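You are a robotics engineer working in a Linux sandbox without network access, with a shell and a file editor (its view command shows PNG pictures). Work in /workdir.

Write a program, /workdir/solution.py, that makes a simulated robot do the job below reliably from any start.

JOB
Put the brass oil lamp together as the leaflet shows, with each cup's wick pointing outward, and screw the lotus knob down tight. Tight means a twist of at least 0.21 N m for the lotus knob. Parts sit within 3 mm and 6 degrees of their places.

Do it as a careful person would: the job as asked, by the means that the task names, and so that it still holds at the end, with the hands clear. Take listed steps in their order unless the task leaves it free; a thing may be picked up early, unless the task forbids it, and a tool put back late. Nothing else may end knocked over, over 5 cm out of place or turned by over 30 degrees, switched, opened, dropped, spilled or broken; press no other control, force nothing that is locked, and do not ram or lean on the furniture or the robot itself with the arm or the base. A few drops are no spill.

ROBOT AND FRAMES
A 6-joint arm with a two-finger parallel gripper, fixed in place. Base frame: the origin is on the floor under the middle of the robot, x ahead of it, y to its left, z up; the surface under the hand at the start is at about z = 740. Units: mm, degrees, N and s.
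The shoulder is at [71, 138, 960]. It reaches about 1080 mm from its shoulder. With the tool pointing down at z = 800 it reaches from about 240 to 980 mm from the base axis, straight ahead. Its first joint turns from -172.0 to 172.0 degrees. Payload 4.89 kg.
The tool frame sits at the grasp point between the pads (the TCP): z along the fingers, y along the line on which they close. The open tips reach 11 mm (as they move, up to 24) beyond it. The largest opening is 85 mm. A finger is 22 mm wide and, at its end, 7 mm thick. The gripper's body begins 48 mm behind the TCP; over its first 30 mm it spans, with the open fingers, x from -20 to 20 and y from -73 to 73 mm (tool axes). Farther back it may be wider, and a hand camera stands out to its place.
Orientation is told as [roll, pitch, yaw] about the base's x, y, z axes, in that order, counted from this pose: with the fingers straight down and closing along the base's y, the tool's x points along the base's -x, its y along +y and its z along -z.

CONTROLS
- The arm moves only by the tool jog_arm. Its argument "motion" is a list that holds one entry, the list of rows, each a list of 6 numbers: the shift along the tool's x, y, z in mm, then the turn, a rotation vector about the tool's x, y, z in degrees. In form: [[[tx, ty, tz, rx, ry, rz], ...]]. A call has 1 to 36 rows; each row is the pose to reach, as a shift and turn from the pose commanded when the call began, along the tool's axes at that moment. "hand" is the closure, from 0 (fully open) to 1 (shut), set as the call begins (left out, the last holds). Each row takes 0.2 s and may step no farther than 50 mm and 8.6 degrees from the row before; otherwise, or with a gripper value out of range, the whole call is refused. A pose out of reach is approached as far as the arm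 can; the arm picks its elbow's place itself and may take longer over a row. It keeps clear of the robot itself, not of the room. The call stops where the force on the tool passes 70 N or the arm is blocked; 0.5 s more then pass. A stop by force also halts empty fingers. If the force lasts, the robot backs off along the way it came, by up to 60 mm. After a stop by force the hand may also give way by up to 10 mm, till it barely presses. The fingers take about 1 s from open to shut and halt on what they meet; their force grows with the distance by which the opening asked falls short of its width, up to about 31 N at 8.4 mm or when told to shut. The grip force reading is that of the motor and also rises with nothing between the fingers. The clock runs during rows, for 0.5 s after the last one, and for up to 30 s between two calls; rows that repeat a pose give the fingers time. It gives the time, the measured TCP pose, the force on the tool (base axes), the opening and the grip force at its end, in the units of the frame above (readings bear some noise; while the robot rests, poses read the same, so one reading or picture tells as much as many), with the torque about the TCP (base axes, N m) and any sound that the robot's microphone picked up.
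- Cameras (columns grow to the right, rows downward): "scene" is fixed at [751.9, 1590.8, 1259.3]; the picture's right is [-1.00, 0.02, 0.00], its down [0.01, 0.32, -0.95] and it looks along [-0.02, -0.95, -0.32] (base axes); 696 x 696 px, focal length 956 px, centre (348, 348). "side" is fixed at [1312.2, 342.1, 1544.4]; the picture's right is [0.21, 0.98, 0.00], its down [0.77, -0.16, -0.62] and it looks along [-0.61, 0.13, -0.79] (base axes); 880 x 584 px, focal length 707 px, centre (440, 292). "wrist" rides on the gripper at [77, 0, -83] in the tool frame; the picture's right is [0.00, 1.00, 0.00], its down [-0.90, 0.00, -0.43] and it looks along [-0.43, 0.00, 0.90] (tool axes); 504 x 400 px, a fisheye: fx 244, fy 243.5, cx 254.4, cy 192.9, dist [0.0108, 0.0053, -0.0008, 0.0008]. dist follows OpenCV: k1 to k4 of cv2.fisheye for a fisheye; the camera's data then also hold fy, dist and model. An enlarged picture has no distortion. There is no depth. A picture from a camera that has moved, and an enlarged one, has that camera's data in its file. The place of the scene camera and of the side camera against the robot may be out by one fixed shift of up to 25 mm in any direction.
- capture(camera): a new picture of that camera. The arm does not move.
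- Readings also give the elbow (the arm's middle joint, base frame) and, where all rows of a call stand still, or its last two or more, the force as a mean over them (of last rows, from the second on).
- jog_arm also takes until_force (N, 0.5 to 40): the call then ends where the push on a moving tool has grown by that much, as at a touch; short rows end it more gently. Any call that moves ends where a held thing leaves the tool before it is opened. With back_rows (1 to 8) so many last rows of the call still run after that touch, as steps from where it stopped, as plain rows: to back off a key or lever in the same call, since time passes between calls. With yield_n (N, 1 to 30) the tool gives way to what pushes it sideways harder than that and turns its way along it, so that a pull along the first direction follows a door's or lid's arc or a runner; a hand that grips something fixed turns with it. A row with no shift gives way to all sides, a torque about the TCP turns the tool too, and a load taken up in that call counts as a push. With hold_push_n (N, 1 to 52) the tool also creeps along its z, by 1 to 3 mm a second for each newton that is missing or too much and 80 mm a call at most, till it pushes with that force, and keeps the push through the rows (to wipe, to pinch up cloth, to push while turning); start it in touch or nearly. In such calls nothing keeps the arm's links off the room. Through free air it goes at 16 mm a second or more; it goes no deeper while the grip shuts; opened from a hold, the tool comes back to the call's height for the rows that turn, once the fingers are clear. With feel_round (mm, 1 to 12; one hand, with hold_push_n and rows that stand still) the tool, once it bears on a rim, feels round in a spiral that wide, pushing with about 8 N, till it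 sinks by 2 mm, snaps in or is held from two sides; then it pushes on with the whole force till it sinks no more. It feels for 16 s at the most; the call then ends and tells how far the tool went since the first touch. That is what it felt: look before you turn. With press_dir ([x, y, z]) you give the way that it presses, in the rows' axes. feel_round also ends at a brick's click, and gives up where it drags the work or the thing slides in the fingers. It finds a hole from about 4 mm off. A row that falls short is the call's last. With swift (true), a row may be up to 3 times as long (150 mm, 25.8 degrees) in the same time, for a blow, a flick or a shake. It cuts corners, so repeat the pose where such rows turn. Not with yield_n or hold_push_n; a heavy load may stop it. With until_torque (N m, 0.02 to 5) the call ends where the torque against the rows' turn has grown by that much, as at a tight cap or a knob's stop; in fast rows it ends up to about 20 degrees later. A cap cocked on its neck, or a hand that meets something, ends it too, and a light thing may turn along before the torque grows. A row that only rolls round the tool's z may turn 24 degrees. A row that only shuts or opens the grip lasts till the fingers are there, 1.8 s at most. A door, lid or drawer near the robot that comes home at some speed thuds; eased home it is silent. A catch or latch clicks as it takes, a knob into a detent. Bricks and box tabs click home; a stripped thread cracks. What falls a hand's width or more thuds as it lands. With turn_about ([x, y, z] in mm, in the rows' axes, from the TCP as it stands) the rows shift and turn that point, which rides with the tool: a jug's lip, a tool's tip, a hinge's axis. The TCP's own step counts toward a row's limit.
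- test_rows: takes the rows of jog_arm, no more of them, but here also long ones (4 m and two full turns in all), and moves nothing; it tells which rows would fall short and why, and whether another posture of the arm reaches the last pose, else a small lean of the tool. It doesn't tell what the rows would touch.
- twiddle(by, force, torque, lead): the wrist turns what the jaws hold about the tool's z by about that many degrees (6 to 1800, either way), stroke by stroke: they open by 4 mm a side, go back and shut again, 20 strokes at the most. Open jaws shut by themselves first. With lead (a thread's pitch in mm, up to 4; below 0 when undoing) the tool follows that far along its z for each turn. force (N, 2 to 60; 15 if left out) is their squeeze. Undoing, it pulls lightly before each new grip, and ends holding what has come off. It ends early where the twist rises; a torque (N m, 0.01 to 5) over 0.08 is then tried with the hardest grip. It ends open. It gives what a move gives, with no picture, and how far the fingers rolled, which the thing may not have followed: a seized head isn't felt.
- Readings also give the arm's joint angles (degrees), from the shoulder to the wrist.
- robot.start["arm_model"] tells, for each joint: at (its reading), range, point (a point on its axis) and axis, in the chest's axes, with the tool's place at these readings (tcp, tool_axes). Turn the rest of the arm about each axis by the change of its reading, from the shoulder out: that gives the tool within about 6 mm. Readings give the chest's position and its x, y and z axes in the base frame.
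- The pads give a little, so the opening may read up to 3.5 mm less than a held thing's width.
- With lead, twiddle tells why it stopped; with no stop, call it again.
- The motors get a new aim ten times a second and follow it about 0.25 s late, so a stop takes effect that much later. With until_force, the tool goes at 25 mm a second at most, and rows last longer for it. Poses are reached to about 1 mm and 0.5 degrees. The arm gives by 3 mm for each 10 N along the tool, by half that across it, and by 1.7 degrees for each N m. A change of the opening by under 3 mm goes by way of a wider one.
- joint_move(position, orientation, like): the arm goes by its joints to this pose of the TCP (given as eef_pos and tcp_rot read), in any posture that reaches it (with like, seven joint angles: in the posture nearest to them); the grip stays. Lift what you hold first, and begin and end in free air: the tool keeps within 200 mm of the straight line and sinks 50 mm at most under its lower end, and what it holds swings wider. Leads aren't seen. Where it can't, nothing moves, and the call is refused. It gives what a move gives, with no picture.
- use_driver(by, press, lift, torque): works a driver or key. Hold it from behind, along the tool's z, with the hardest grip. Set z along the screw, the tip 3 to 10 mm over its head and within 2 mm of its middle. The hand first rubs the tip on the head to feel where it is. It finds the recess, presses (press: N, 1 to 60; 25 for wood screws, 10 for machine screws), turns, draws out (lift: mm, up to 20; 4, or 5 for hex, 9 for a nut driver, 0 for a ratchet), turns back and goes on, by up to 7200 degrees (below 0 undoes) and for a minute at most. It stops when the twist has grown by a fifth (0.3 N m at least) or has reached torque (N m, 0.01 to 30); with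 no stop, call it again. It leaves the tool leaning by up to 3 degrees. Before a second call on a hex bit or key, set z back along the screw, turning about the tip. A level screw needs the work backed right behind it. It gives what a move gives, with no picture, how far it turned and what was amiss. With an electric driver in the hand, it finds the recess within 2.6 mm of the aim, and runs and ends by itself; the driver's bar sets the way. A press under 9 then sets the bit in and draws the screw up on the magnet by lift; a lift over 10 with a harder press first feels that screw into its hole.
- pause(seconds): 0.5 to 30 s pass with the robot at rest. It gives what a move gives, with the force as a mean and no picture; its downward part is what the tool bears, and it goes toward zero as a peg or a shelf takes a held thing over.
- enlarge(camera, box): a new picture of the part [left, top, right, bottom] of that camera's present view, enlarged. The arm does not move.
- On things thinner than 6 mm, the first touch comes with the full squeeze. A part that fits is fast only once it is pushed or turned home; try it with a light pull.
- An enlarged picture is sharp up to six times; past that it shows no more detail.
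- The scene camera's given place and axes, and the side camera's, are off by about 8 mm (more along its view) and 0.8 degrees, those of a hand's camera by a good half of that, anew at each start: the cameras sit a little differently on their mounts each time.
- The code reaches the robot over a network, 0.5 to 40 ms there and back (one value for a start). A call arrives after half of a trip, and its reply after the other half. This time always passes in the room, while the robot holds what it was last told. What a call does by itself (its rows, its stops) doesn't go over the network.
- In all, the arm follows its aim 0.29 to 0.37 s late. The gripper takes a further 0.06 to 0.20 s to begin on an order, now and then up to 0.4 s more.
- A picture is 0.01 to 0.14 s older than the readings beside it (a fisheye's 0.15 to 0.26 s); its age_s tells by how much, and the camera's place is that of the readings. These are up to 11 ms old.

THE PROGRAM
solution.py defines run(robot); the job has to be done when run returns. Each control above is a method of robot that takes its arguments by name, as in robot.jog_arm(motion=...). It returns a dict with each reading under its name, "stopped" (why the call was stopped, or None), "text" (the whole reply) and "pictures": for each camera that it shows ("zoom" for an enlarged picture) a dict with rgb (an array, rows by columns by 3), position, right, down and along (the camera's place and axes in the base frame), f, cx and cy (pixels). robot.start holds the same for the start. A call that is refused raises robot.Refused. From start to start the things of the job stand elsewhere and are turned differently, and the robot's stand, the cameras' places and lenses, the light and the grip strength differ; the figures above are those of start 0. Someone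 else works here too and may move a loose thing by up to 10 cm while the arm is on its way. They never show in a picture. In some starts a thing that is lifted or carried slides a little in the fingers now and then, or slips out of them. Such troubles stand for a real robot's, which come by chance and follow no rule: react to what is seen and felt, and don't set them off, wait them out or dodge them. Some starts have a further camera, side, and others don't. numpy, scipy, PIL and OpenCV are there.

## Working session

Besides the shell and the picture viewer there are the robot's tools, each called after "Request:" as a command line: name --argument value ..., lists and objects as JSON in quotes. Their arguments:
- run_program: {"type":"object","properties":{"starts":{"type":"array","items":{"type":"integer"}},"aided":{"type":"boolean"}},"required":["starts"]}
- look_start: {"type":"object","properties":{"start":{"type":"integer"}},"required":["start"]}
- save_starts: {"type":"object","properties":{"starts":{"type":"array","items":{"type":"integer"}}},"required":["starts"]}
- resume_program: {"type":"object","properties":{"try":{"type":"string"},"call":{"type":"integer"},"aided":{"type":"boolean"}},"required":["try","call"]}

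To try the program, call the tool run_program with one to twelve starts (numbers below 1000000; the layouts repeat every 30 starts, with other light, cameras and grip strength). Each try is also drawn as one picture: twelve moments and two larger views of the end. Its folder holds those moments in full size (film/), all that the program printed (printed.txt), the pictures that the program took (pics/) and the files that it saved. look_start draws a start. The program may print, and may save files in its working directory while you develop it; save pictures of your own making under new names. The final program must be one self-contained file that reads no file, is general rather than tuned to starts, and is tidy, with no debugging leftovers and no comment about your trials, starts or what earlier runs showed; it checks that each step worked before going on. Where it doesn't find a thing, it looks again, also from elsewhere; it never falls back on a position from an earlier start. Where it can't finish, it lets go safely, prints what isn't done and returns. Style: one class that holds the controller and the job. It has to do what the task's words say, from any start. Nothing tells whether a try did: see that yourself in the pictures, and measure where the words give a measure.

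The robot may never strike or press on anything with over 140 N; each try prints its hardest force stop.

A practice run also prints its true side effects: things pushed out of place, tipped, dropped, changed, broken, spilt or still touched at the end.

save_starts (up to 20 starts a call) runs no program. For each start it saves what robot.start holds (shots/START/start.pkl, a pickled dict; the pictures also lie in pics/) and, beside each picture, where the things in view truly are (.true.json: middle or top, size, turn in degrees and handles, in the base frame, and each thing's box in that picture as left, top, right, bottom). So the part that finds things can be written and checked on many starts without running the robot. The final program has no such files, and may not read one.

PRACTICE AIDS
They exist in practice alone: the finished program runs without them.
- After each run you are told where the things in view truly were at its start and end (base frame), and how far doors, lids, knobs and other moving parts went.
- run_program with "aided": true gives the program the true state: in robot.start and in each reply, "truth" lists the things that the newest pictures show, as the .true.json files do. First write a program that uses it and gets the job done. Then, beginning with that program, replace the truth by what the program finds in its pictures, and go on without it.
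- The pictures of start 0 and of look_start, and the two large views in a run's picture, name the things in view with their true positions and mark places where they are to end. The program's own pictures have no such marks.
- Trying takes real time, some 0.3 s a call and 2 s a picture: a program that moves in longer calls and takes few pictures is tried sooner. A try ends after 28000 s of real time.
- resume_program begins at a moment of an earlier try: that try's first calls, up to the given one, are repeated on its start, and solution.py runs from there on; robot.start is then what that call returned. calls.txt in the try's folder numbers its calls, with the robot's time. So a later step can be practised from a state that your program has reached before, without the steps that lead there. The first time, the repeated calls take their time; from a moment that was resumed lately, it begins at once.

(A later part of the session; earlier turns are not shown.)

Request:
run_program --starts '[130,131,132,133,134,135]'

```text
start 130: the program ran to its end; ended at 746 s after 435 calls; force stops 0; side effects: lamp knop on the floor; picture: runs/050_start130/film.png
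truly, at the start (base frame, mm): lamp foot middle [339.0, 698.0, 855.0], turned 173.0 degrees; bell collar middle [476.0, 859.0, 752.0], turned 0.0 degrees; long stem middle [552.0, 817.0, 765.0], turned 37.0 degrees; wide ring middle [392.0, 833.0, 749.0], turned 69.0 degrees; five-armed carrier middle [530.0, 592.0, 751.0], turned 83.0 degrees; short stem middle [582.0, 742.0, 758.0], turned -46.0 degrees; top bowl middle [352.0, 545.0, 753.0], turned 60.0 degrees; small bead middle [93.0, 544.0, 747.0], turned 48.0 degrees; oil cup middle [196.0, 806.0, 754.0], turned 142.0 degrees; oil cup middle [487.0, 746.0, 754.0], turned -133.0 degrees; oil cup middle [155.0, 591.0, 754.0], turned -116.0 degrees; oil cup middle [281.0, 845.0, 754.0], turned 22.0 degrees; oil cup middle [153.0, 672.0, 754.0], turned 58.0 degrees; lotus knob middle [235.0, 589.0, 766.0], turned -57.0 degrees; leaflet middle [358.0, 353.0, 873.0], turned 173.0 degrees; star die middle [-20.0, 545.0, 748.0], turned 0.0 degrees
truly, at the end (base frame, mm): lamp foot middle [340.0, 698.0, 855.0], turned 173.0 degrees; bell collar middle [340.0, 698.0, 782.0], turned -32.0 degrees; long stem middle [339.0, 698.0, 819.0], turned 41.0 degrees; wide ring middle [-1031.0, 1073.0, 9.0], turned -77.0 degrees; five-armed carrier middle [530.0, 592.0, 751.0], turned 83.0 degrees; short stem middle [582.0, 742.0, 758.0], turned -46.0 degrees; top bowl middle [352.0, 545.0, 753.0], turned 60.0 degrees; small bead middle [93.0, 544.0, 747.0], turned 48.0 degrees; oil cup middle [196.0, 806.0, 754.0], turned 142.0 degrees; oil cup middle [487.0, 746.0, 754.0], turned -133.0 degrees; oil cup middle [155.0, 591.0, 754.0], turned -116.0 degrees; oil cup middle [281.0, 845.0, 754.0], turned 22.0 degrees; oil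 cup middle [153.0, 672.0, 754.0], turned 58.0 degrees; lotus knob middle [235.0, 589.0, 766.0], turned -57.0 degrees
Trouble: the wide ring slipped out of the fingers.
Trouble: the wide ring was not found.
Trouble: the wide ring was not found.
Trouble: the wide ring was not found.
Trouble: the wide ring was not found.
Not done: wide ring, five-armed carrier, oil cup, oil cup, oil cup, oil cup, oil cup, short stem, top bowl, small bead, lotus knob, tightening the knob

start 131: the program ran to its end; ended at 980 s after 446 calls; force stops 0; side effects: none; picture: runs/050_start131/film.png
truly, at the start (base frame, mm): lamp foot middle [247.0, 676.0, 855.0], turned 155.0 degrees; bell collar middle [429.0, 783.0, 752.0], turned 114.0 degrees; long stem middle [356.0, 848.0, 765.0], turned -15.0 degrees; wide ring middle [497.0, 861.0, 749.0], turned -58.0 degrees; five-armed carrier middle [474.0, 569.0, 751.0], turned 56.0 degrees; short stem middle [364.0, 743.0, 758.0], turned 98.0 degrees; top bowl middle [307.0, 511.0, 753.0], turned -123.0 degrees; small bead middle [102.0, 638.0, 747.0], turned 27.0 degrees; oil cup middle [303.0, 829.0, 754.0], turned 91.0 degrees; oil cup middle [57.0, 523.0, 754.0], turned -94.0 degrees; oil cup middle [94.0, 798.0, 754.0], turned -10.0 degrees; oil cup middle [-36.0, 503.0, 754.0], turned -3.0 degrees; oil cup middle [120.0, 737.0, 754.0], turned 3.0 degrees; lotus knob middle [22.0, 822.0, 766.0], turned 140.0 degrees; wooden piston middle [-130.0, 630.0, 776.0], turned 0.0 degrees; press barrel middle [-130.0, 715.0, 768.0], turned 0.0 degrees
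truly, at the end (base frame, mm): lamp foot middle [247.0, 676.0, 855.0], turned 155.0 degrees; bell collar middle [247.0, 675.0, 782.0], turned 122.0 degrees; long stem middle [247.0, 675.0, 819.0], turned -17.0 degrees; wide ring middle [247.0, 676.0, 853.0], turned -51.0 degrees; five-armed carrier middle [252.0, 672.0, 873.0], turned 63.0 degrees; short stem middle [247.0, 676.0, 902.0], turned 92.0 degrees; top bowl middle [247.0, 676.0, 933.0], turned -121.0 degrees; small bead middle [246.0, 675.0, 953.0], turned 32.0 degrees; oil cup middle [176.0, 664.0, 881.0], turned -171.0 degrees; oil cup middle [214.0, 738.0, 881.0], turned 116.0 degrees; oil cup middle [235.0, 606.0, 881.0], turned -99.0 degrees; oil cup middle [296.0, 726.0, 881.0], turned 45.0 degrees; oil cup middle [309.0, 643.0, 881.0], turned -26.0 degrees; lotus knob middle [247.0, 676.0, 986.0], turned 105.0 degrees
The lamp is built and its knob is tight.

start 132: the program ran to its end; ended at 1098 s after 534 calls; force stops 0; side effects: none; picture: runs/050_start132/film.png
truly, at the start (base frame, mm): lamp foot middle [351.0, 677.0, 855.0], turned -168.0 degrees; bell collar middle [185.0, 732.0, 752.0], turned -2.0 degrees; long stem middle [513.0, 770.0, 765.0], turned 164.0 degrees; wide ring middle [533.0, 701.0, 749.0], turned -68.0 degrees; five-armed carrier middle [544.0, 561.0, 751.0], turned 177.0 degrees; short stem middle [597.0, 804.0, 758.0], turned 120.0 degrees; top bowl middle [336.0, 523.0, 753.0], turned 89.0 degrees; small bead middle [281.0, 798.0, 747.0], turned 9.0 degrees; oil cup middle [77.0, 850.0, 754.0], turned -5.0 degrees; oil cup middle [231.0, 562.0, 754.0], turned -93.0 degrees; oil cup middle [123.0, 486.0, 754.0], turned -99.0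 degrees; oil cup middle [161.0, 636.0, 754.0], turned -144.0 degrees; oil cup middle [152.0, 559.0, 754.0], turned 132.0 degrees; lotus knob middle [447.0, 821.0, 766.0], turned -122.0 degrees; leaflet middle [400.0, 351.0, 873.0], turned -175.0 degrees
truly, at the end (base frame, mm): lamp foot middle [351.0, 677.0, 855.0], turned -168.0 degrees; bell collar middle [351.0, 677.0, 782.0], turned 29.0 degrees; long stem middle [351.0, 677.0, 819.0], turned 159.0 degrees; wide ring middle [351.0, 677.0, 853.0], turned -70.0 degrees; five-armed carrier middle [350.0, 683.0, 873.0], turned -169.0 degrees; short stem middle [351.0, 677.0, 902.0], turned 128.0 degrees; top bowl middle [351.0, 676.0, 933.0], turned 85.0 degrees; small bead middle [351.0, 676.0, 953.0], turned 9.0 degrees; oil cup middle [412.0, 711.0, 881.0], turned 30.0 degrees; oil cup middle [402.0, 629.0, 881.0], turned -43.0 degrees; oil cup middle [321.0, 612.0, 881.0], turned -114.0 degrees; oil cup middle [338.0, 746.0, 881.0], turned 101.0 degrees; oil cup middle [281.0, 686.0, 881.0], turned 173.0 degrees; lotus knob middle [351.0, 677.0, 986.0], turned -151.0 degrees
Trouble: the oil cup slipped out of the fingers.
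The lamp is built and its knob is tight.

start 133: the program ran to its end; ended at 1320 s after 619 calls; force stops 0; side effects: none; picture: runs/050_start133/film.png
truly, at the start (base frame, mm): lamp foot middle [357.0, 722.0, 855.0], turned -179.0 degrees; bell collar middle [634.0, 799.0, 752.0], turned -27.0 degrees; long stem middle [606.0, 680.0, 765.0], turned -101.0 degrees; wide ring middle [539.0, 862.0, 749.0], turned 88.0 degrees; five-armed carrier middle [584.0, 542.0, 751.0], turned 3.0 degrees; short stem middle [407.0, 489.0, 758.0], turned 106.0 degrees; top bowl middle [414.0, 581.0, 753.0], turned -144.0 degrees; small bead middle [475.0, 844.0, 747.0], turned 93.0 degrees; oil cup middle [482.0, 698.0, 754.0], turned 10.0 degrees; oil cup middle [220.0, 616.0, 754.0], turned -161.0 degrees; oil cup middle [196.0, 791.0, 754.0], turned 106.0 degrees; oil cup middle [261.0, 544.0, 754.0], turned 133.0 degrees; oil cup middle [472.0, 781.0, 754.0], turned 95.0 degrees; lotus knob middle [153.0, 652.0, 766.0], turned -143.0 degrees; leaflet middle [403.0, 351.0, 873.0], turned -178.0 degrees
truly, at the end (base frame, mm): lamp foot middle [357.0, 722.0, 855.0], turned -179.0 degrees; bell collar middle [357.0, 722.0, 782.0], turned -30.0 degrees; long stem middle [357.0, 722.0, 819.0], turned -101.0 degrees; wide ring middle [356.0, 722.0, 853.0], turned 89.0 degrees; five-armed carrier middle [355.0, 716.0, 873.0], turned -20.0 degrees; short stem middle [357.0, 722.0, 902.0], turned 112.0 degrees; top bowl middle [357.0, 723.0, 933.0], turned -143.0 degrees; small bead middle [357.0, 722.0, 953.0], turned 94.0 degrees; oil cup middle [333.0, 655.0, 881.0], turned -110.0 degrees; oil cup middle [412.0, 679.0, 881.0], turned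 -37.0 degrees; oil cup middle [337.0, 790.0, 881.0], turned 105.0 degrees; oil cup middle [286.0, 724.0, 881.0], turned 178.0 degrees; oil cup middle [415.0, 761.0, 881.0], turned 34.0 degrees; lotus knob middle [357.0, 722.0, 986.0], turned -176.0 degrees
Trouble: the oil cup slipped out of the fingers.
Trouble: the oil cup slipped out of the fingers.
The lamp is built and its knob is tight.

start 134: the program ran to its end; ended at 1154 s after 535 calls; force stops 0; side effects: none; picture: runs/050_start134/film.png
truly, at the start (base frame, mm): lamp foot middle [690.0, 414.0, 855.0], turned -148.0 degrees; bell collar middle [985.0, 331.0, 752.0], turned -141.0 degrees; long stem middle [904.0, 223.0, 765.0], turned 52.0 degrees; wide ring middle [871.0, 398.0, 749.0], turned 77.0 degrees; five-armed carrier middle [763.0, 127.0, 751.0], turned 31.0 degrees; short stem middle [891.0, 301.0, 758.0], turned -50.0 degrees; top bowl middle [624.0, 198.0, 753.0], turned -142.0 degrees; small bead middle [731.0, 541.0, 747.0], turned -119.0 degrees; oil cup middle [822.0, 304.0, 754.0], turned -141.0 degrees; oil cup middle [532.0, 423.0, 754.0], turned 48.0 degrees; oil cup middle [598.0, 519.0, 754.0], turned -141.0 degrees; oil cup middle [783.0, 499.0, 754.0], turned 15.0 degrees; oil cup middle [547.0, 601.0, 754.0], turned 121.0 degrees; lotus knob middle [504.0, 272.0, 766.0], turned 53.0 degrees; leaflet middle [68.0, 507.0, 873.0], turned 135.0 degrees; press bridge middle [180.0, 647.0, 751.0], turned 135.0 degrees
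truly, at the end (base frame, mm): lamp foot middle [690.0, 414.0, 855.0], turned -148.0 degrees; bell collar middle [690.0, 414.0, 782.0], turned -143.0 degrees; long stem middle [690.0, 415.0, 819.0], turned 48.0 degrees; wide ring middle [691.0, 414.0, 853.0], turned 77.0 degrees; five-armed carrier middle [692.0, 408.0, 873.0], turned 21.0 degrees; short stem middle [691.0, 414.0, 902.0], turned -50.0 degrees; top bowl middle [690.0, 415.0, 933.0], turned -137.0 degrees; small bead middle [691.0, 414.0, 953.0], turned -119.0 degrees; oil cup middle [631.0, 453.0, 881.0], turned 146.0 degrees; oil cup middle [760.0, 417.0, 881.0], turned 3.0 degrees; oil cup middle [635.0, 369.0, 881.0], turned -141.0 degrees; oil cup middle [715.0, 348.0, 881.0], turned -69.0 degrees; oil cup middle [709.0, 481.0, 881.0], turned 74.0 degrees; lotus knob middle [690.0, 414.0, 986.0], turned 21.0 degrees
Trouble: the fingers did not close on the bell collar.
The lamp is built and its knob is tight.

start 135: the program ran to its end; ended at 1096 s after 513 calls; force stops 0; side effects: none; picture: runs/050_start135/film.png
truly, at the start (base frame, mm): lamp foot middle [686.0, -271.0, 855.0], turned -177.0 degrees; bell collar middle [755.0, -403.0, 752.0], turned 116.0 degrees; long stem middle [798.0, -178.0, 765.0], turned 59.0 degrees; wide ring middle [848.0, -385.0, 749.0], turned -78.0 degrees; five-armed carrier middle [598.0, -477.0, 751.0], turned -62.0 degrees; short stem middle [515.0, -340.0, 758.0], turned 92.0 degrees; top bowl middle [527.0, -238.0, 753.0], turned -107.0 degrees; small bead middle [490.0, -105.0, 747.0], turned 96.0 degrees; oil cup middle [647.0, 1.0, 754.0], turned -115.0 degrees; oil cup middle [824.0, 30.0, 754.0], turned 99.0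 degrees; oil cup middle [773.0, -67.0, 754.0], turned 146.0 degrees; oil cup middle [819.0, -254.0, 754.0], turned 111.0 degrees; oil cup middle [511.0, -47.0, 754.0], turned -37.0 degrees; lotus knob middle [632.0, -107.0, 766.0], turned 9.0 degrees; leaflet middle [356.0, 310.0, 873.0], turned 90.0 degrees; star die middle [545.0, 120.0, 748.0], turned -90.0 degrees
truly, at the end (base frame, mm): lamp foot middle [685.0, -271.0, 855.0], turned -177.0 degrees; bell collar middle [685.0, -270.0, 782.0], turned 117.0 degrees; long stem middle [686.0, -271.0, 819.0], turned 59.0 degrees; wide ring middle [685.0, -271.0, 853.0], turned -79.0 degrees; five-armed carrier middle [681.0, -275.0, 873.0], turned -42.0 degrees; short stem middle [685.0, -271.0, 902.0], turned 92.0 degrees; top bowl middle [685.0, -272.0, 933.0], turned -106.0 degrees; small bead middle [685.0, -271.0, 953.0], turned 96.0 degrees; oil cup middle [720.0, -332.0, 881.0], turned -59.0 degrees; oil cup middle [692.0, -201.0, 881.0], turned 84.0 degrees; oil cup middle [754.0, -256.0, 881.0], turned 12.0 degrees; oil cup middle [620.0, -242.0, 881.0], turned 155.0 degrees; oil cup middle [637.0, -324.0, 881.0], turned -132.0 degrees; lotus knob middle [685.0, -271.0, 986.0], turned -21.0 degrees
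Trouble: the oil cup is not where it was.
The lamp is built and its knob is tight.
```

```bash
cd /workdir && md5sum solution.py old/final_E.py && wc -l solution.py && ls runs | tail -8 && cat runs/050_start130/printed.txt | tail -30
```

```text
388cd558a93802245ea5b16bc79fd96a  solution.py
388cd558a93802245ea5b16bc79fd96a  old/final_E.py
1570 solution.py
049_start128
049_start129
050_start130
050_start131
050_start132
050_start133
050_start134
050_start135
Trouble: the wide ring slipped out of the fingers.
Trouble: the wide ring was not found.
Trouble: the wide ring was not found.
Trouble: the wide ring was not found.
Trouble: the wide ring was not found.
Not done: wide ring, five-armed carrier, oil cup, oil cup, oil cup, oil cup, oil cup, short stem, top bowl, small bead, lotus knob, tightening the knob
```

View /workdir/runs/050_start130/film.png

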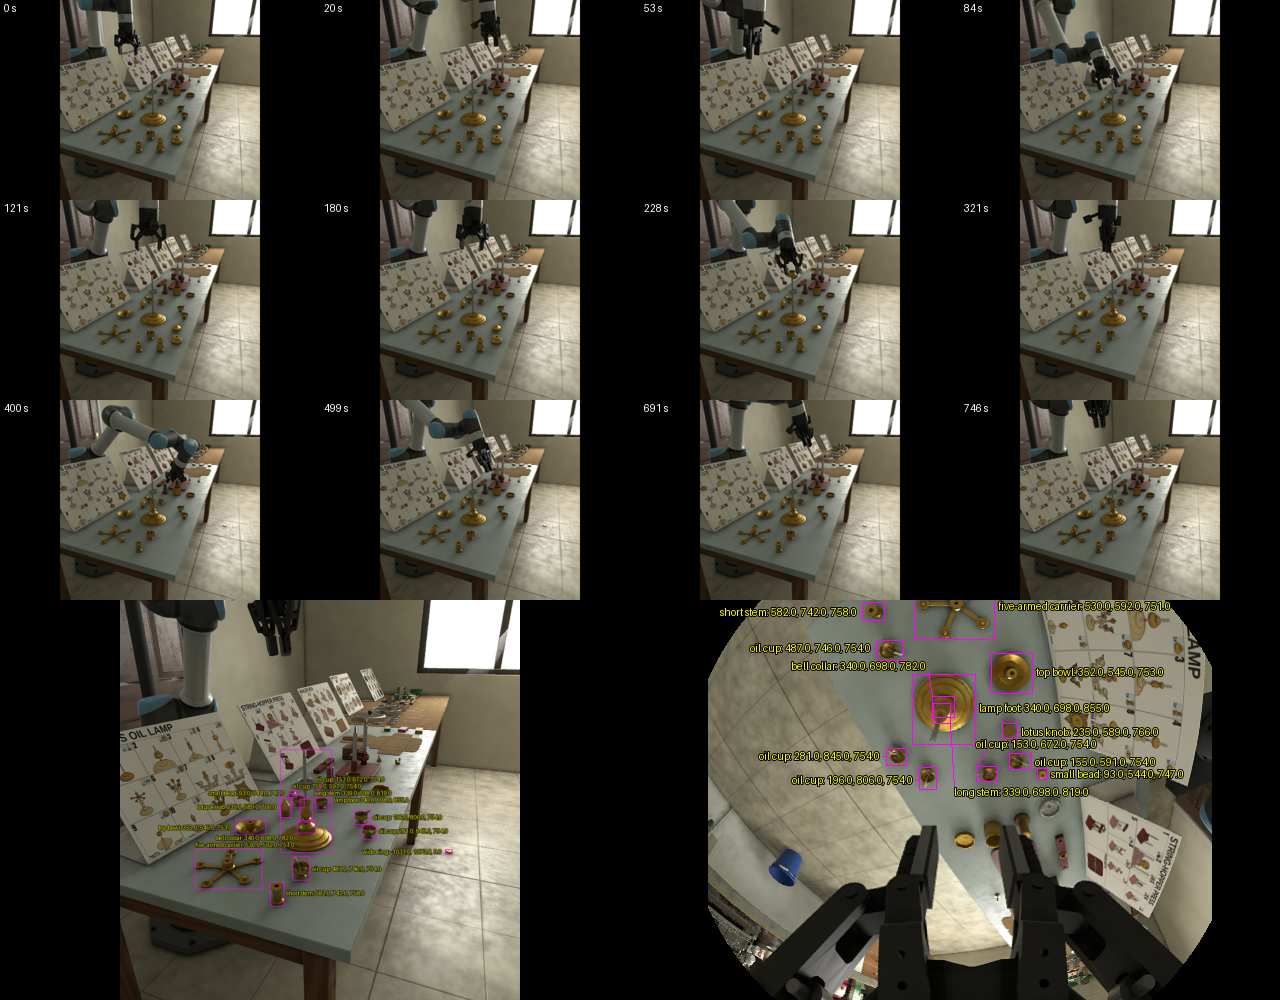

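Request:
run_program --starts '[136,138,139,140,141,142]'

```text
start 136: the program ran to its end; ended at 1065 s after 501 calls; force stops 0; side effects: none; picture: runs/051_start136/film.png
truly, at the start (base frame, mm): lamp foot middle [269.0, 805.0, 855.0], turned 91.0 degrees; bell collar middle [385.0, 729.0, 752.0], turned 138.0 degrees; long stem middle [486.0, 831.0, 765.0], turned -135.0 degrees; wide ring middle [219.0, 697.0, 749.0], turned 146.0 degrees; five-armed carrier middle [507.0, 654.0, 751.0], turned -179.0 degrees; short stem middle [549.0, 910.0, 758.0], turned -124.0 degrees; top bowl middle [345.0, 626.0, 753.0], turned 113.0 degrees; small bead middle [390.0, 799.0, 747.0], turned -72.0 degrees; oil cup middle [221.0, 599.0, 754.0], turned -97.0 degrees; oil cup middle [59.0, 775.0, 754.0], turned 65.0 degrees; oil cup middle [129.0, 734.0, 754.0], turned 101.0 degrees; oil cup middle [380.0, 891.0, 754.0], turned -163.0 degrees; oil cup middle [126.0, 628.0, 754.0], turned -180.0 degrees; lotus knob middle [53.0, 611.0, 766.0], turned -30.0 degrees; leaflet middle [-260.0, 406.0, 873.0], turned 180.0 degrees; star die middle [-70.0, 595.0, 748.0], turned 0.0 degrees
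truly, at the end (base frame, mm): lamp foot middle [268.0, 805.0, 855.0], turned 91.0 degrees; bell collar middle [268.0, 805.0, 782.0], turned 140.0 degrees; long stem middle [269.0, 806.0, 819.0], turned -140.0 degrees; wide ring middle [268.0, 806.0, 853.0], turned 167.0 degrees; five-armed carrier middle [273.0, 810.0, 873.0], turned 136.0 degrees; short stem middle [268.0, 805.0, 902.0], turned -117.0 degrees; top bowl middle [268.0, 806.0, 933.0], turned 115.0 degrees; small bead middle [268.0, 806.0, 953.0], turned -73.0 degrees; oil cup middle [258.0, 736.0, 881.0], turned -98.0 degrees; oil cup middle [317.0, 856.0, 881.0], turned 46.0 degrees; oil cup middle [235.0, 867.0, 881.0], turned 118.0 degrees; oil cup middle [198.0, 794.0, 881.0], turned -171.0 degrees; oil cup middle [331.0, 775.0, 881.0], turned -25.0 degrees; lotus knob middle [268.0, 805.0, 986.0], turned -64.0 degrees; leaflet middle [306.0, 422.0, 873.0], turned 179.0 degrees
The lamp is built and its knob is tight.

start 138: the program ran to its end; ended at 1098 s after 545 calls; force stops 0; side effects: none; picture: runs/051_start138/film.png
truly, at the start (base frame, mm): lamp foot middle [679.0, 348.0, 855.0], turned -121.0 degrees; bell collar middle [875.0, 424.0, 752.0], turned 27.0 degrees; long stem middle [888.0, 305.0, 765.0], turned 173.0 degrees; wide ring middle [536.0, 248.0, 749.0], turned 117.0 degrees; five-armed carrier middle [751.0, 98.0, 751.0], turned 121.0 degrees; short stem middle [801.0, 298.0, 758.0], turned -46.0 degrees; top bowl middle [864.0, 187.0, 753.0], turned -44.0 degrees; small bead middle [480.0, 291.0, 747.0], turned -93.0 degrees; oil cup middle [600.0, 505.0, 754.0], turned -144.0 degrees; oil cup middle [548.0, 613.0, 754.0], turned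 92.0 degrees; oil cup middle [710.0, 567.0, 754.0], turned 105.0 degrees; oil cup middle [795.0, 450.0, 754.0], turned -105.0 degrees; oil cup middle [414.0, 470.0, 754.0], turned 98.0 degrees; lotus knob middle [444.0, 329.0, 766.0], turned 50.0 degrees; leaflet middle [68.0, 507.0, 873.0], turned 135.0 degrees; press bridge middle [180.0, 647.0, 751.0], turned 135.0 degrees
truly, at the end (base frame, mm): lamp foot middle [679.0, 348.0, 855.0], turned -121.0 degrees; bell collar middle [679.0, 348.0, 782.0], turned 45.0 degrees; long stem middle [678.0, 348.0, 819.0], turned 158.0 degrees; wide ring middle [679.0, 349.0, 853.0], turned 113.0 degrees; five-armed carrier middle [685.0, 346.0, 873.0], turned 77.0 degrees; short stem middle [679.0, 348.0, 902.0], turned -45.0 degrees; top bowl middle [679.0, 348.0, 933.0], turned -44.0 degrees; small bead middle [679.0, 349.0, 953.0], turned -88.0 degrees; oil cup middle [748.0, 333.0, 881.0], turned -12.0 degrees; oil cup middle [632.0, 400.0, 881.0], turned 131.0 degrees; oil cup middle [685.0, 277.0, 881.0], turned -85.0 degrees; oil cup middle [614.0, 319.0, 881.0], turned -157.0 degrees; oil cup middle [715.0, 409.0, 881.0], turned 59.0 degrees; lotus knob middle [679.0, 348.0, 986.0], turned 38.0 degrees
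Trouble: the lotus knob slipped out of the fingers.
The lamp is built and its knob is tight.

start 139: the program ran to its end; ended at 907 s after 426 calls; force stops 0; side effects: none; picture: runs/051_start139/film.png
truly, at the start (base frame, mm): lamp foot middle [653.0, 378.0, 855.0], turned 175.0 degrees; bell collar middle [810.0, 284.0, 752.0], turned 120.0 degrees; long stem middle [863.0, 246.0, 765.0], turned 51.0 degrees; wide ring middle [776.0, 436.0, 749.0], turned 132.0 degrees; five-armed carrier middle [716.0, 151.0, 751.0], turned -40.0 degrees; short stem middle [608.0, 225.0, 758.0], turned -150.0 degrees; top bowl middle [368.0, 439.0, 753.0], turned 21.0 degrees; small bead middle [723.0, 523.0, 747.0], turned -93.0 degrees; oil cup middle [559.0, 691.0, 754.0], turned 10.0 degrees; oil cup middle [626.0, 614.0, 754.0], turned 89.0 degrees; oil cup middle [888.0, 341.0, 754.0], turned 171.0 degrees; oil cup middle [499.0, 473.0, 754.0], turned 81.0 degrees; oil cup middle [502.0, 318.0, 754.0], turned 54.0 degrees; lotus knob middle [496.0, 661.0, 766.0], turned 25.0 degrees; leaflet middle [33.0, 542.0, 873.0], turned 135.0 degrees; press bridge middle [145.0, 682.0, 751.0], turned 135.0 degrees
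truly, at the end (base frame, mm): lamp foot middle [653.0, 378.0, 855.0], turned 175.0 degrees; bell collar middle [653.0, 378.0, 782.0], turned 112.0 degrees; long stem middle [653.0, 378.0, 819.0], turned 51.0 degrees; wide ring middle [653.0, 377.0, 853.0], turned 133.0 degrees; five-armed carrier middle [648.0, 374.0, 873.0], turned -63.0 degrees; short stem middle [654.0, 378.0, 902.0], turned -151.0 degrees; top bowl middle [654.0, 378.0, 933.0], turned 23.0 degrees; small bead middle [654.0, 378.0, 953.0], turned -101.0 degrees; oil cup middle [685.0, 440.0, 881.0], turned 63.0 degrees; oil cup middle [723.0, 367.0, 881.0], turned -8.0 degrees; oil cup middle [590.0, 345.0, 881.0], turned -152.0 degrees; oil cup middle [603.0, 427.0, 881.0], turned 134.0 degrees; oil cup middle [665.0, 308.0, 881.0], turned -81.0 degrees; lotus knob middle [653.0, 378.0, 986.0], turned -8.0 degrees
The lamp is built and its knob is tight.

start 140: the program ran to its end; ended at 1474 s after 751 calls; force stops 0; side effects: none; picture: runs/051_start140/film.png
truly, at the start (base frame, mm): lamp foot middle [214.0, 725.0, 855.0], turned -173.0 degrees; bell collar middle [455.0, 808.0, 752.0], turned 44.0 degrees; long stem middle [509.0, 732.0, 765.0], turned -93.0 degrees; wide ring middle [341.0, 751.0, 749.0], turned 80.0 degrees; five-armed carrier middle [433.0, 630.0, 751.0], turned 179.0 degrees; short stem middle [455.0, 871.0, 758.0], turned -29.0 degrees; top bowl middle [245.0, 538.0, 753.0], turned 126.0 degrees; small bead middle [-21.0, 654.0, 747.0], turned -146.0 degrees; oil cup middle [325.0, 850.0, 754.0], turned -34.0 degrees; oil cup middle [7.0, 591.0, 754.0], turned -2.0 degrees; oil cup middle [92.0, 811.0, 754.0], turned 152.0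 degrees; oil cup middle [-28.0, 820.0, 754.0], turned -127.0 degrees; oil cup middle [104.0, 581.0, 754.0], turned 45.0 degrees; lotus knob middle [29.0, 739.0, 766.0], turned 28.0 degrees; leaflet middle [203.0, 332.0, 873.0], turned 179.0 degrees
truly, at the end (base frame, mm): lamp foot middle [214.0, 725.0, 855.0], turned -173.0 degrees; bell collar middle [214.0, 725.0, 782.0], turned 44.0 degrees; long stem middle [213.0, 724.0, 819.0], turned -93.0 degrees; wide ring middle [213.0, 725.0, 853.0], turned 79.0 degrees; five-armed carrier middle [211.0, 730.0, 873.0], turned -157.0 degrees; short stem middle [455.0, 871.0, 758.0], turned -29.0 degrees; top bowl middle [245.0, 538.0, 753.0], turned 126.0 degrees; small bead middle [-21.0, 654.0, 747.0], turned -146.0 degrees; oil cup middle [255.0, 805.0, 753.0], turned -72.0 degrees; oil cup middle [266.0, 770.0, 881.0], turned 44.0 degrees; oil cup middle [143.0, 717.0, 881.0], turned -174.0 degrees; oil cup middle [274.0, 688.0, 881.0], turned -30.0 degrees; oil cup middle [186.0, 789.0, 881.0], turned 108.0 degrees; lotus knob middle [29.0, 739.0, 766.0], turned 28.0 degrees
Trouble: the oil cup slipped out of the fingers.
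Trouble: the oil cup has fallen over.
Trouble: the oil cup was not found.
Trouble: the oil cup was not found.
Trouble: the oil cup was not found.
Trouble: the fingers met something on the way to the oil cup.
Trouble: the oil cup was not found.
Not done: oil cup, short stem, top bowl, small bead, lotus knob, tightening the knob

start 141: the program ran to its end; ended at 980 s after 482 calls; force stops 0; side effects: none; picture: runs/051_start141/film.png
truly, at the start (base frame, mm): lamp foot middle [539.0, -502.0, 855.0], turned 136.0 degrees; bell collar middle [471.0, -338.0, 752.0], turned -1.0 degrees; long stem middle [555.0, -236.0, 765.0], turned 128.0 degrees; wide ring middle [594.0, -181.0, 749.0], turned 98.0 degrees; five-armed carrier middle [689.0, -346.0, 751.0], turned -3.0 degrees; short stem middle [398.0, -401.0, 758.0], turned 0.0 degrees; top bowl middle [681.0, -564.0, 753.0], turned 48.0 degrees; small bead middle [537.0, -732.0, 747.0], turned -122.0 degrees; oil cup middle [400.0, -713.0, 754.0], turned 130.0 degrees; oil cup middle [216.0, -530.0, 754.0], turned -66.0 degrees; oil cup middle [637.0, -633.0, 754.0], turned 152.0 degrees; oil cup middle [324.0, -656.0, 754.0], turned -172.0 degrees; oil cup middle [454.0, -653.0, 754.0], turned -43.0 degrees; lotus knob middle [302.0, -456.0, 766.0], turned -81.0 degrees
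truly, at the end (base frame, mm): lamp foot middle [490.0, -479.0, 855.0], turned 137.0 degrees; bell collar middle [489.0, -479.0, 782.0], turned 3.0 degrees; long stem middle [490.0, -479.0, 819.0], turned 140.0 degrees; wide ring middle [489.0, -479.0, 853.0], turned 94.0 degrees; five-armed carrier middle [491.0, -485.0, 873.0], turned 12.0 degrees; short stem middle [490.0, -479.0, 902.0], turned 0.0 degrees; top bowl middle [490.0, -479.0, 933.0], turned 49.0 degrees; small bead middle [490.0, -479.0, 953.0], turned -129.0 degrees; oil cup middle [429.0, -515.0, 881.0], turned -149.0 degrees; oil cup middle [504.0, -548.0, 881.0], turned -78.0 degrees; oil cup middle [519.0, -415.0, 881.0], turned 64.0 degrees; oil cup middle [437.0, -432.0, 881.0], turned 139.0 degrees; oil cup middle [560.0, -486.0, 881.0], turned -8.0 degrees; lotus knob middle [490.0, -479.0, 986.0], turned -109.0 degrees
Trouble: the lamp foot is no longer where it was.
The lamp is built and its knob is tight.

start 142: the program ran to its end; ended at 1312 s after 641 calls; force stops 0; side effects: none; picture: runs/051_start142/film.png
truly, at the start (base frame, mm): lamp foot middle [799.0, 86.0, 855.0], turned 44.0 degrees; bell collar middle [936.0, 259.0, 752.0], turned 157.0 degrees; long stem middle [842.0, 261.0, 765.0], turned -100.0 degrees; wide ring middle [869.0, 334.0, 749.0], turned 66.0 degrees; five-armed carrier middle [1058.0, 161.0, 751.0], turned 166.0 degrees; short stem middle [912.0, 120.0, 758.0], turned -159.0 degrees; top bowl middle [880.0, -64.0, 753.0], turned -106.0 degrees; small bead middle [629.0, 49.0, 747.0], turned -100.0 degrees; oil cup middle [675.0, -128.0, 754.0], turned 150.0 degrees; oil cup middle [662.0, -17.0, 754.0], turned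 -49.0 degrees; oil cup middle [886.0, 203.0, 754.0], turned 8.0 degrees; oil cup middle [822.0, -146.0, 754.0], turned 93.0 degrees; oil cup middle [718.0, -226.0, 754.0], turned -40.0 degrees; lotus knob middle [699.0, 32.0, 766.0], turned 63.0 degrees; brass die middle [463.0, -96.0, 748.0], turned 45.0 degrees; press barrel middle [534.0, -152.0, 768.0], turned 45.0 degrees
truly, at the end (base frame, mm): lamp foot middle [799.0, 86.0, 855.0], turned 44.0 degrees; bell collar middle [798.0, 85.0, 782.0], turned 156.0 degrees; long stem middle [799.0, 85.0, 819.0], turned -93.0 degrees; wide ring middle [799.0, 85.0, 853.0], turned 64.0 degrees; five-armed carrier middle [803.0, 89.0, 873.0], turned 133.0 degrees; short stem middle [799.0, 85.0, 902.0], turned -146.0 degrees; top bowl middle [799.0, 85.0, 933.0], turned -106.0 degrees; small bead middle [799.0, 85.0, 953.0], turned -110.0 degrees; oil cup middle [728.0, 76.0, 881.0], turned -173.0 degrees; oil cup middle [860.0, 51.0, 881.0], turned -28.0 degrees; oil cup middle [768.0, 148.0, 881.0], turned 115.0 degrees; oil cup middle [850.0, 133.0, 881.0], turned 41.0 degrees; oil cup middle [785.0, 15.0, 881.0], turned -100.0 degrees; lotus knob middle [799.0, 86.0, 986.0], turned -3.0 degrees
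Trouble: the bell collar is not on the lamp.
Trouble: the oil cup slipped out of the fingers.
The lamp is built and its knob is tight.
```

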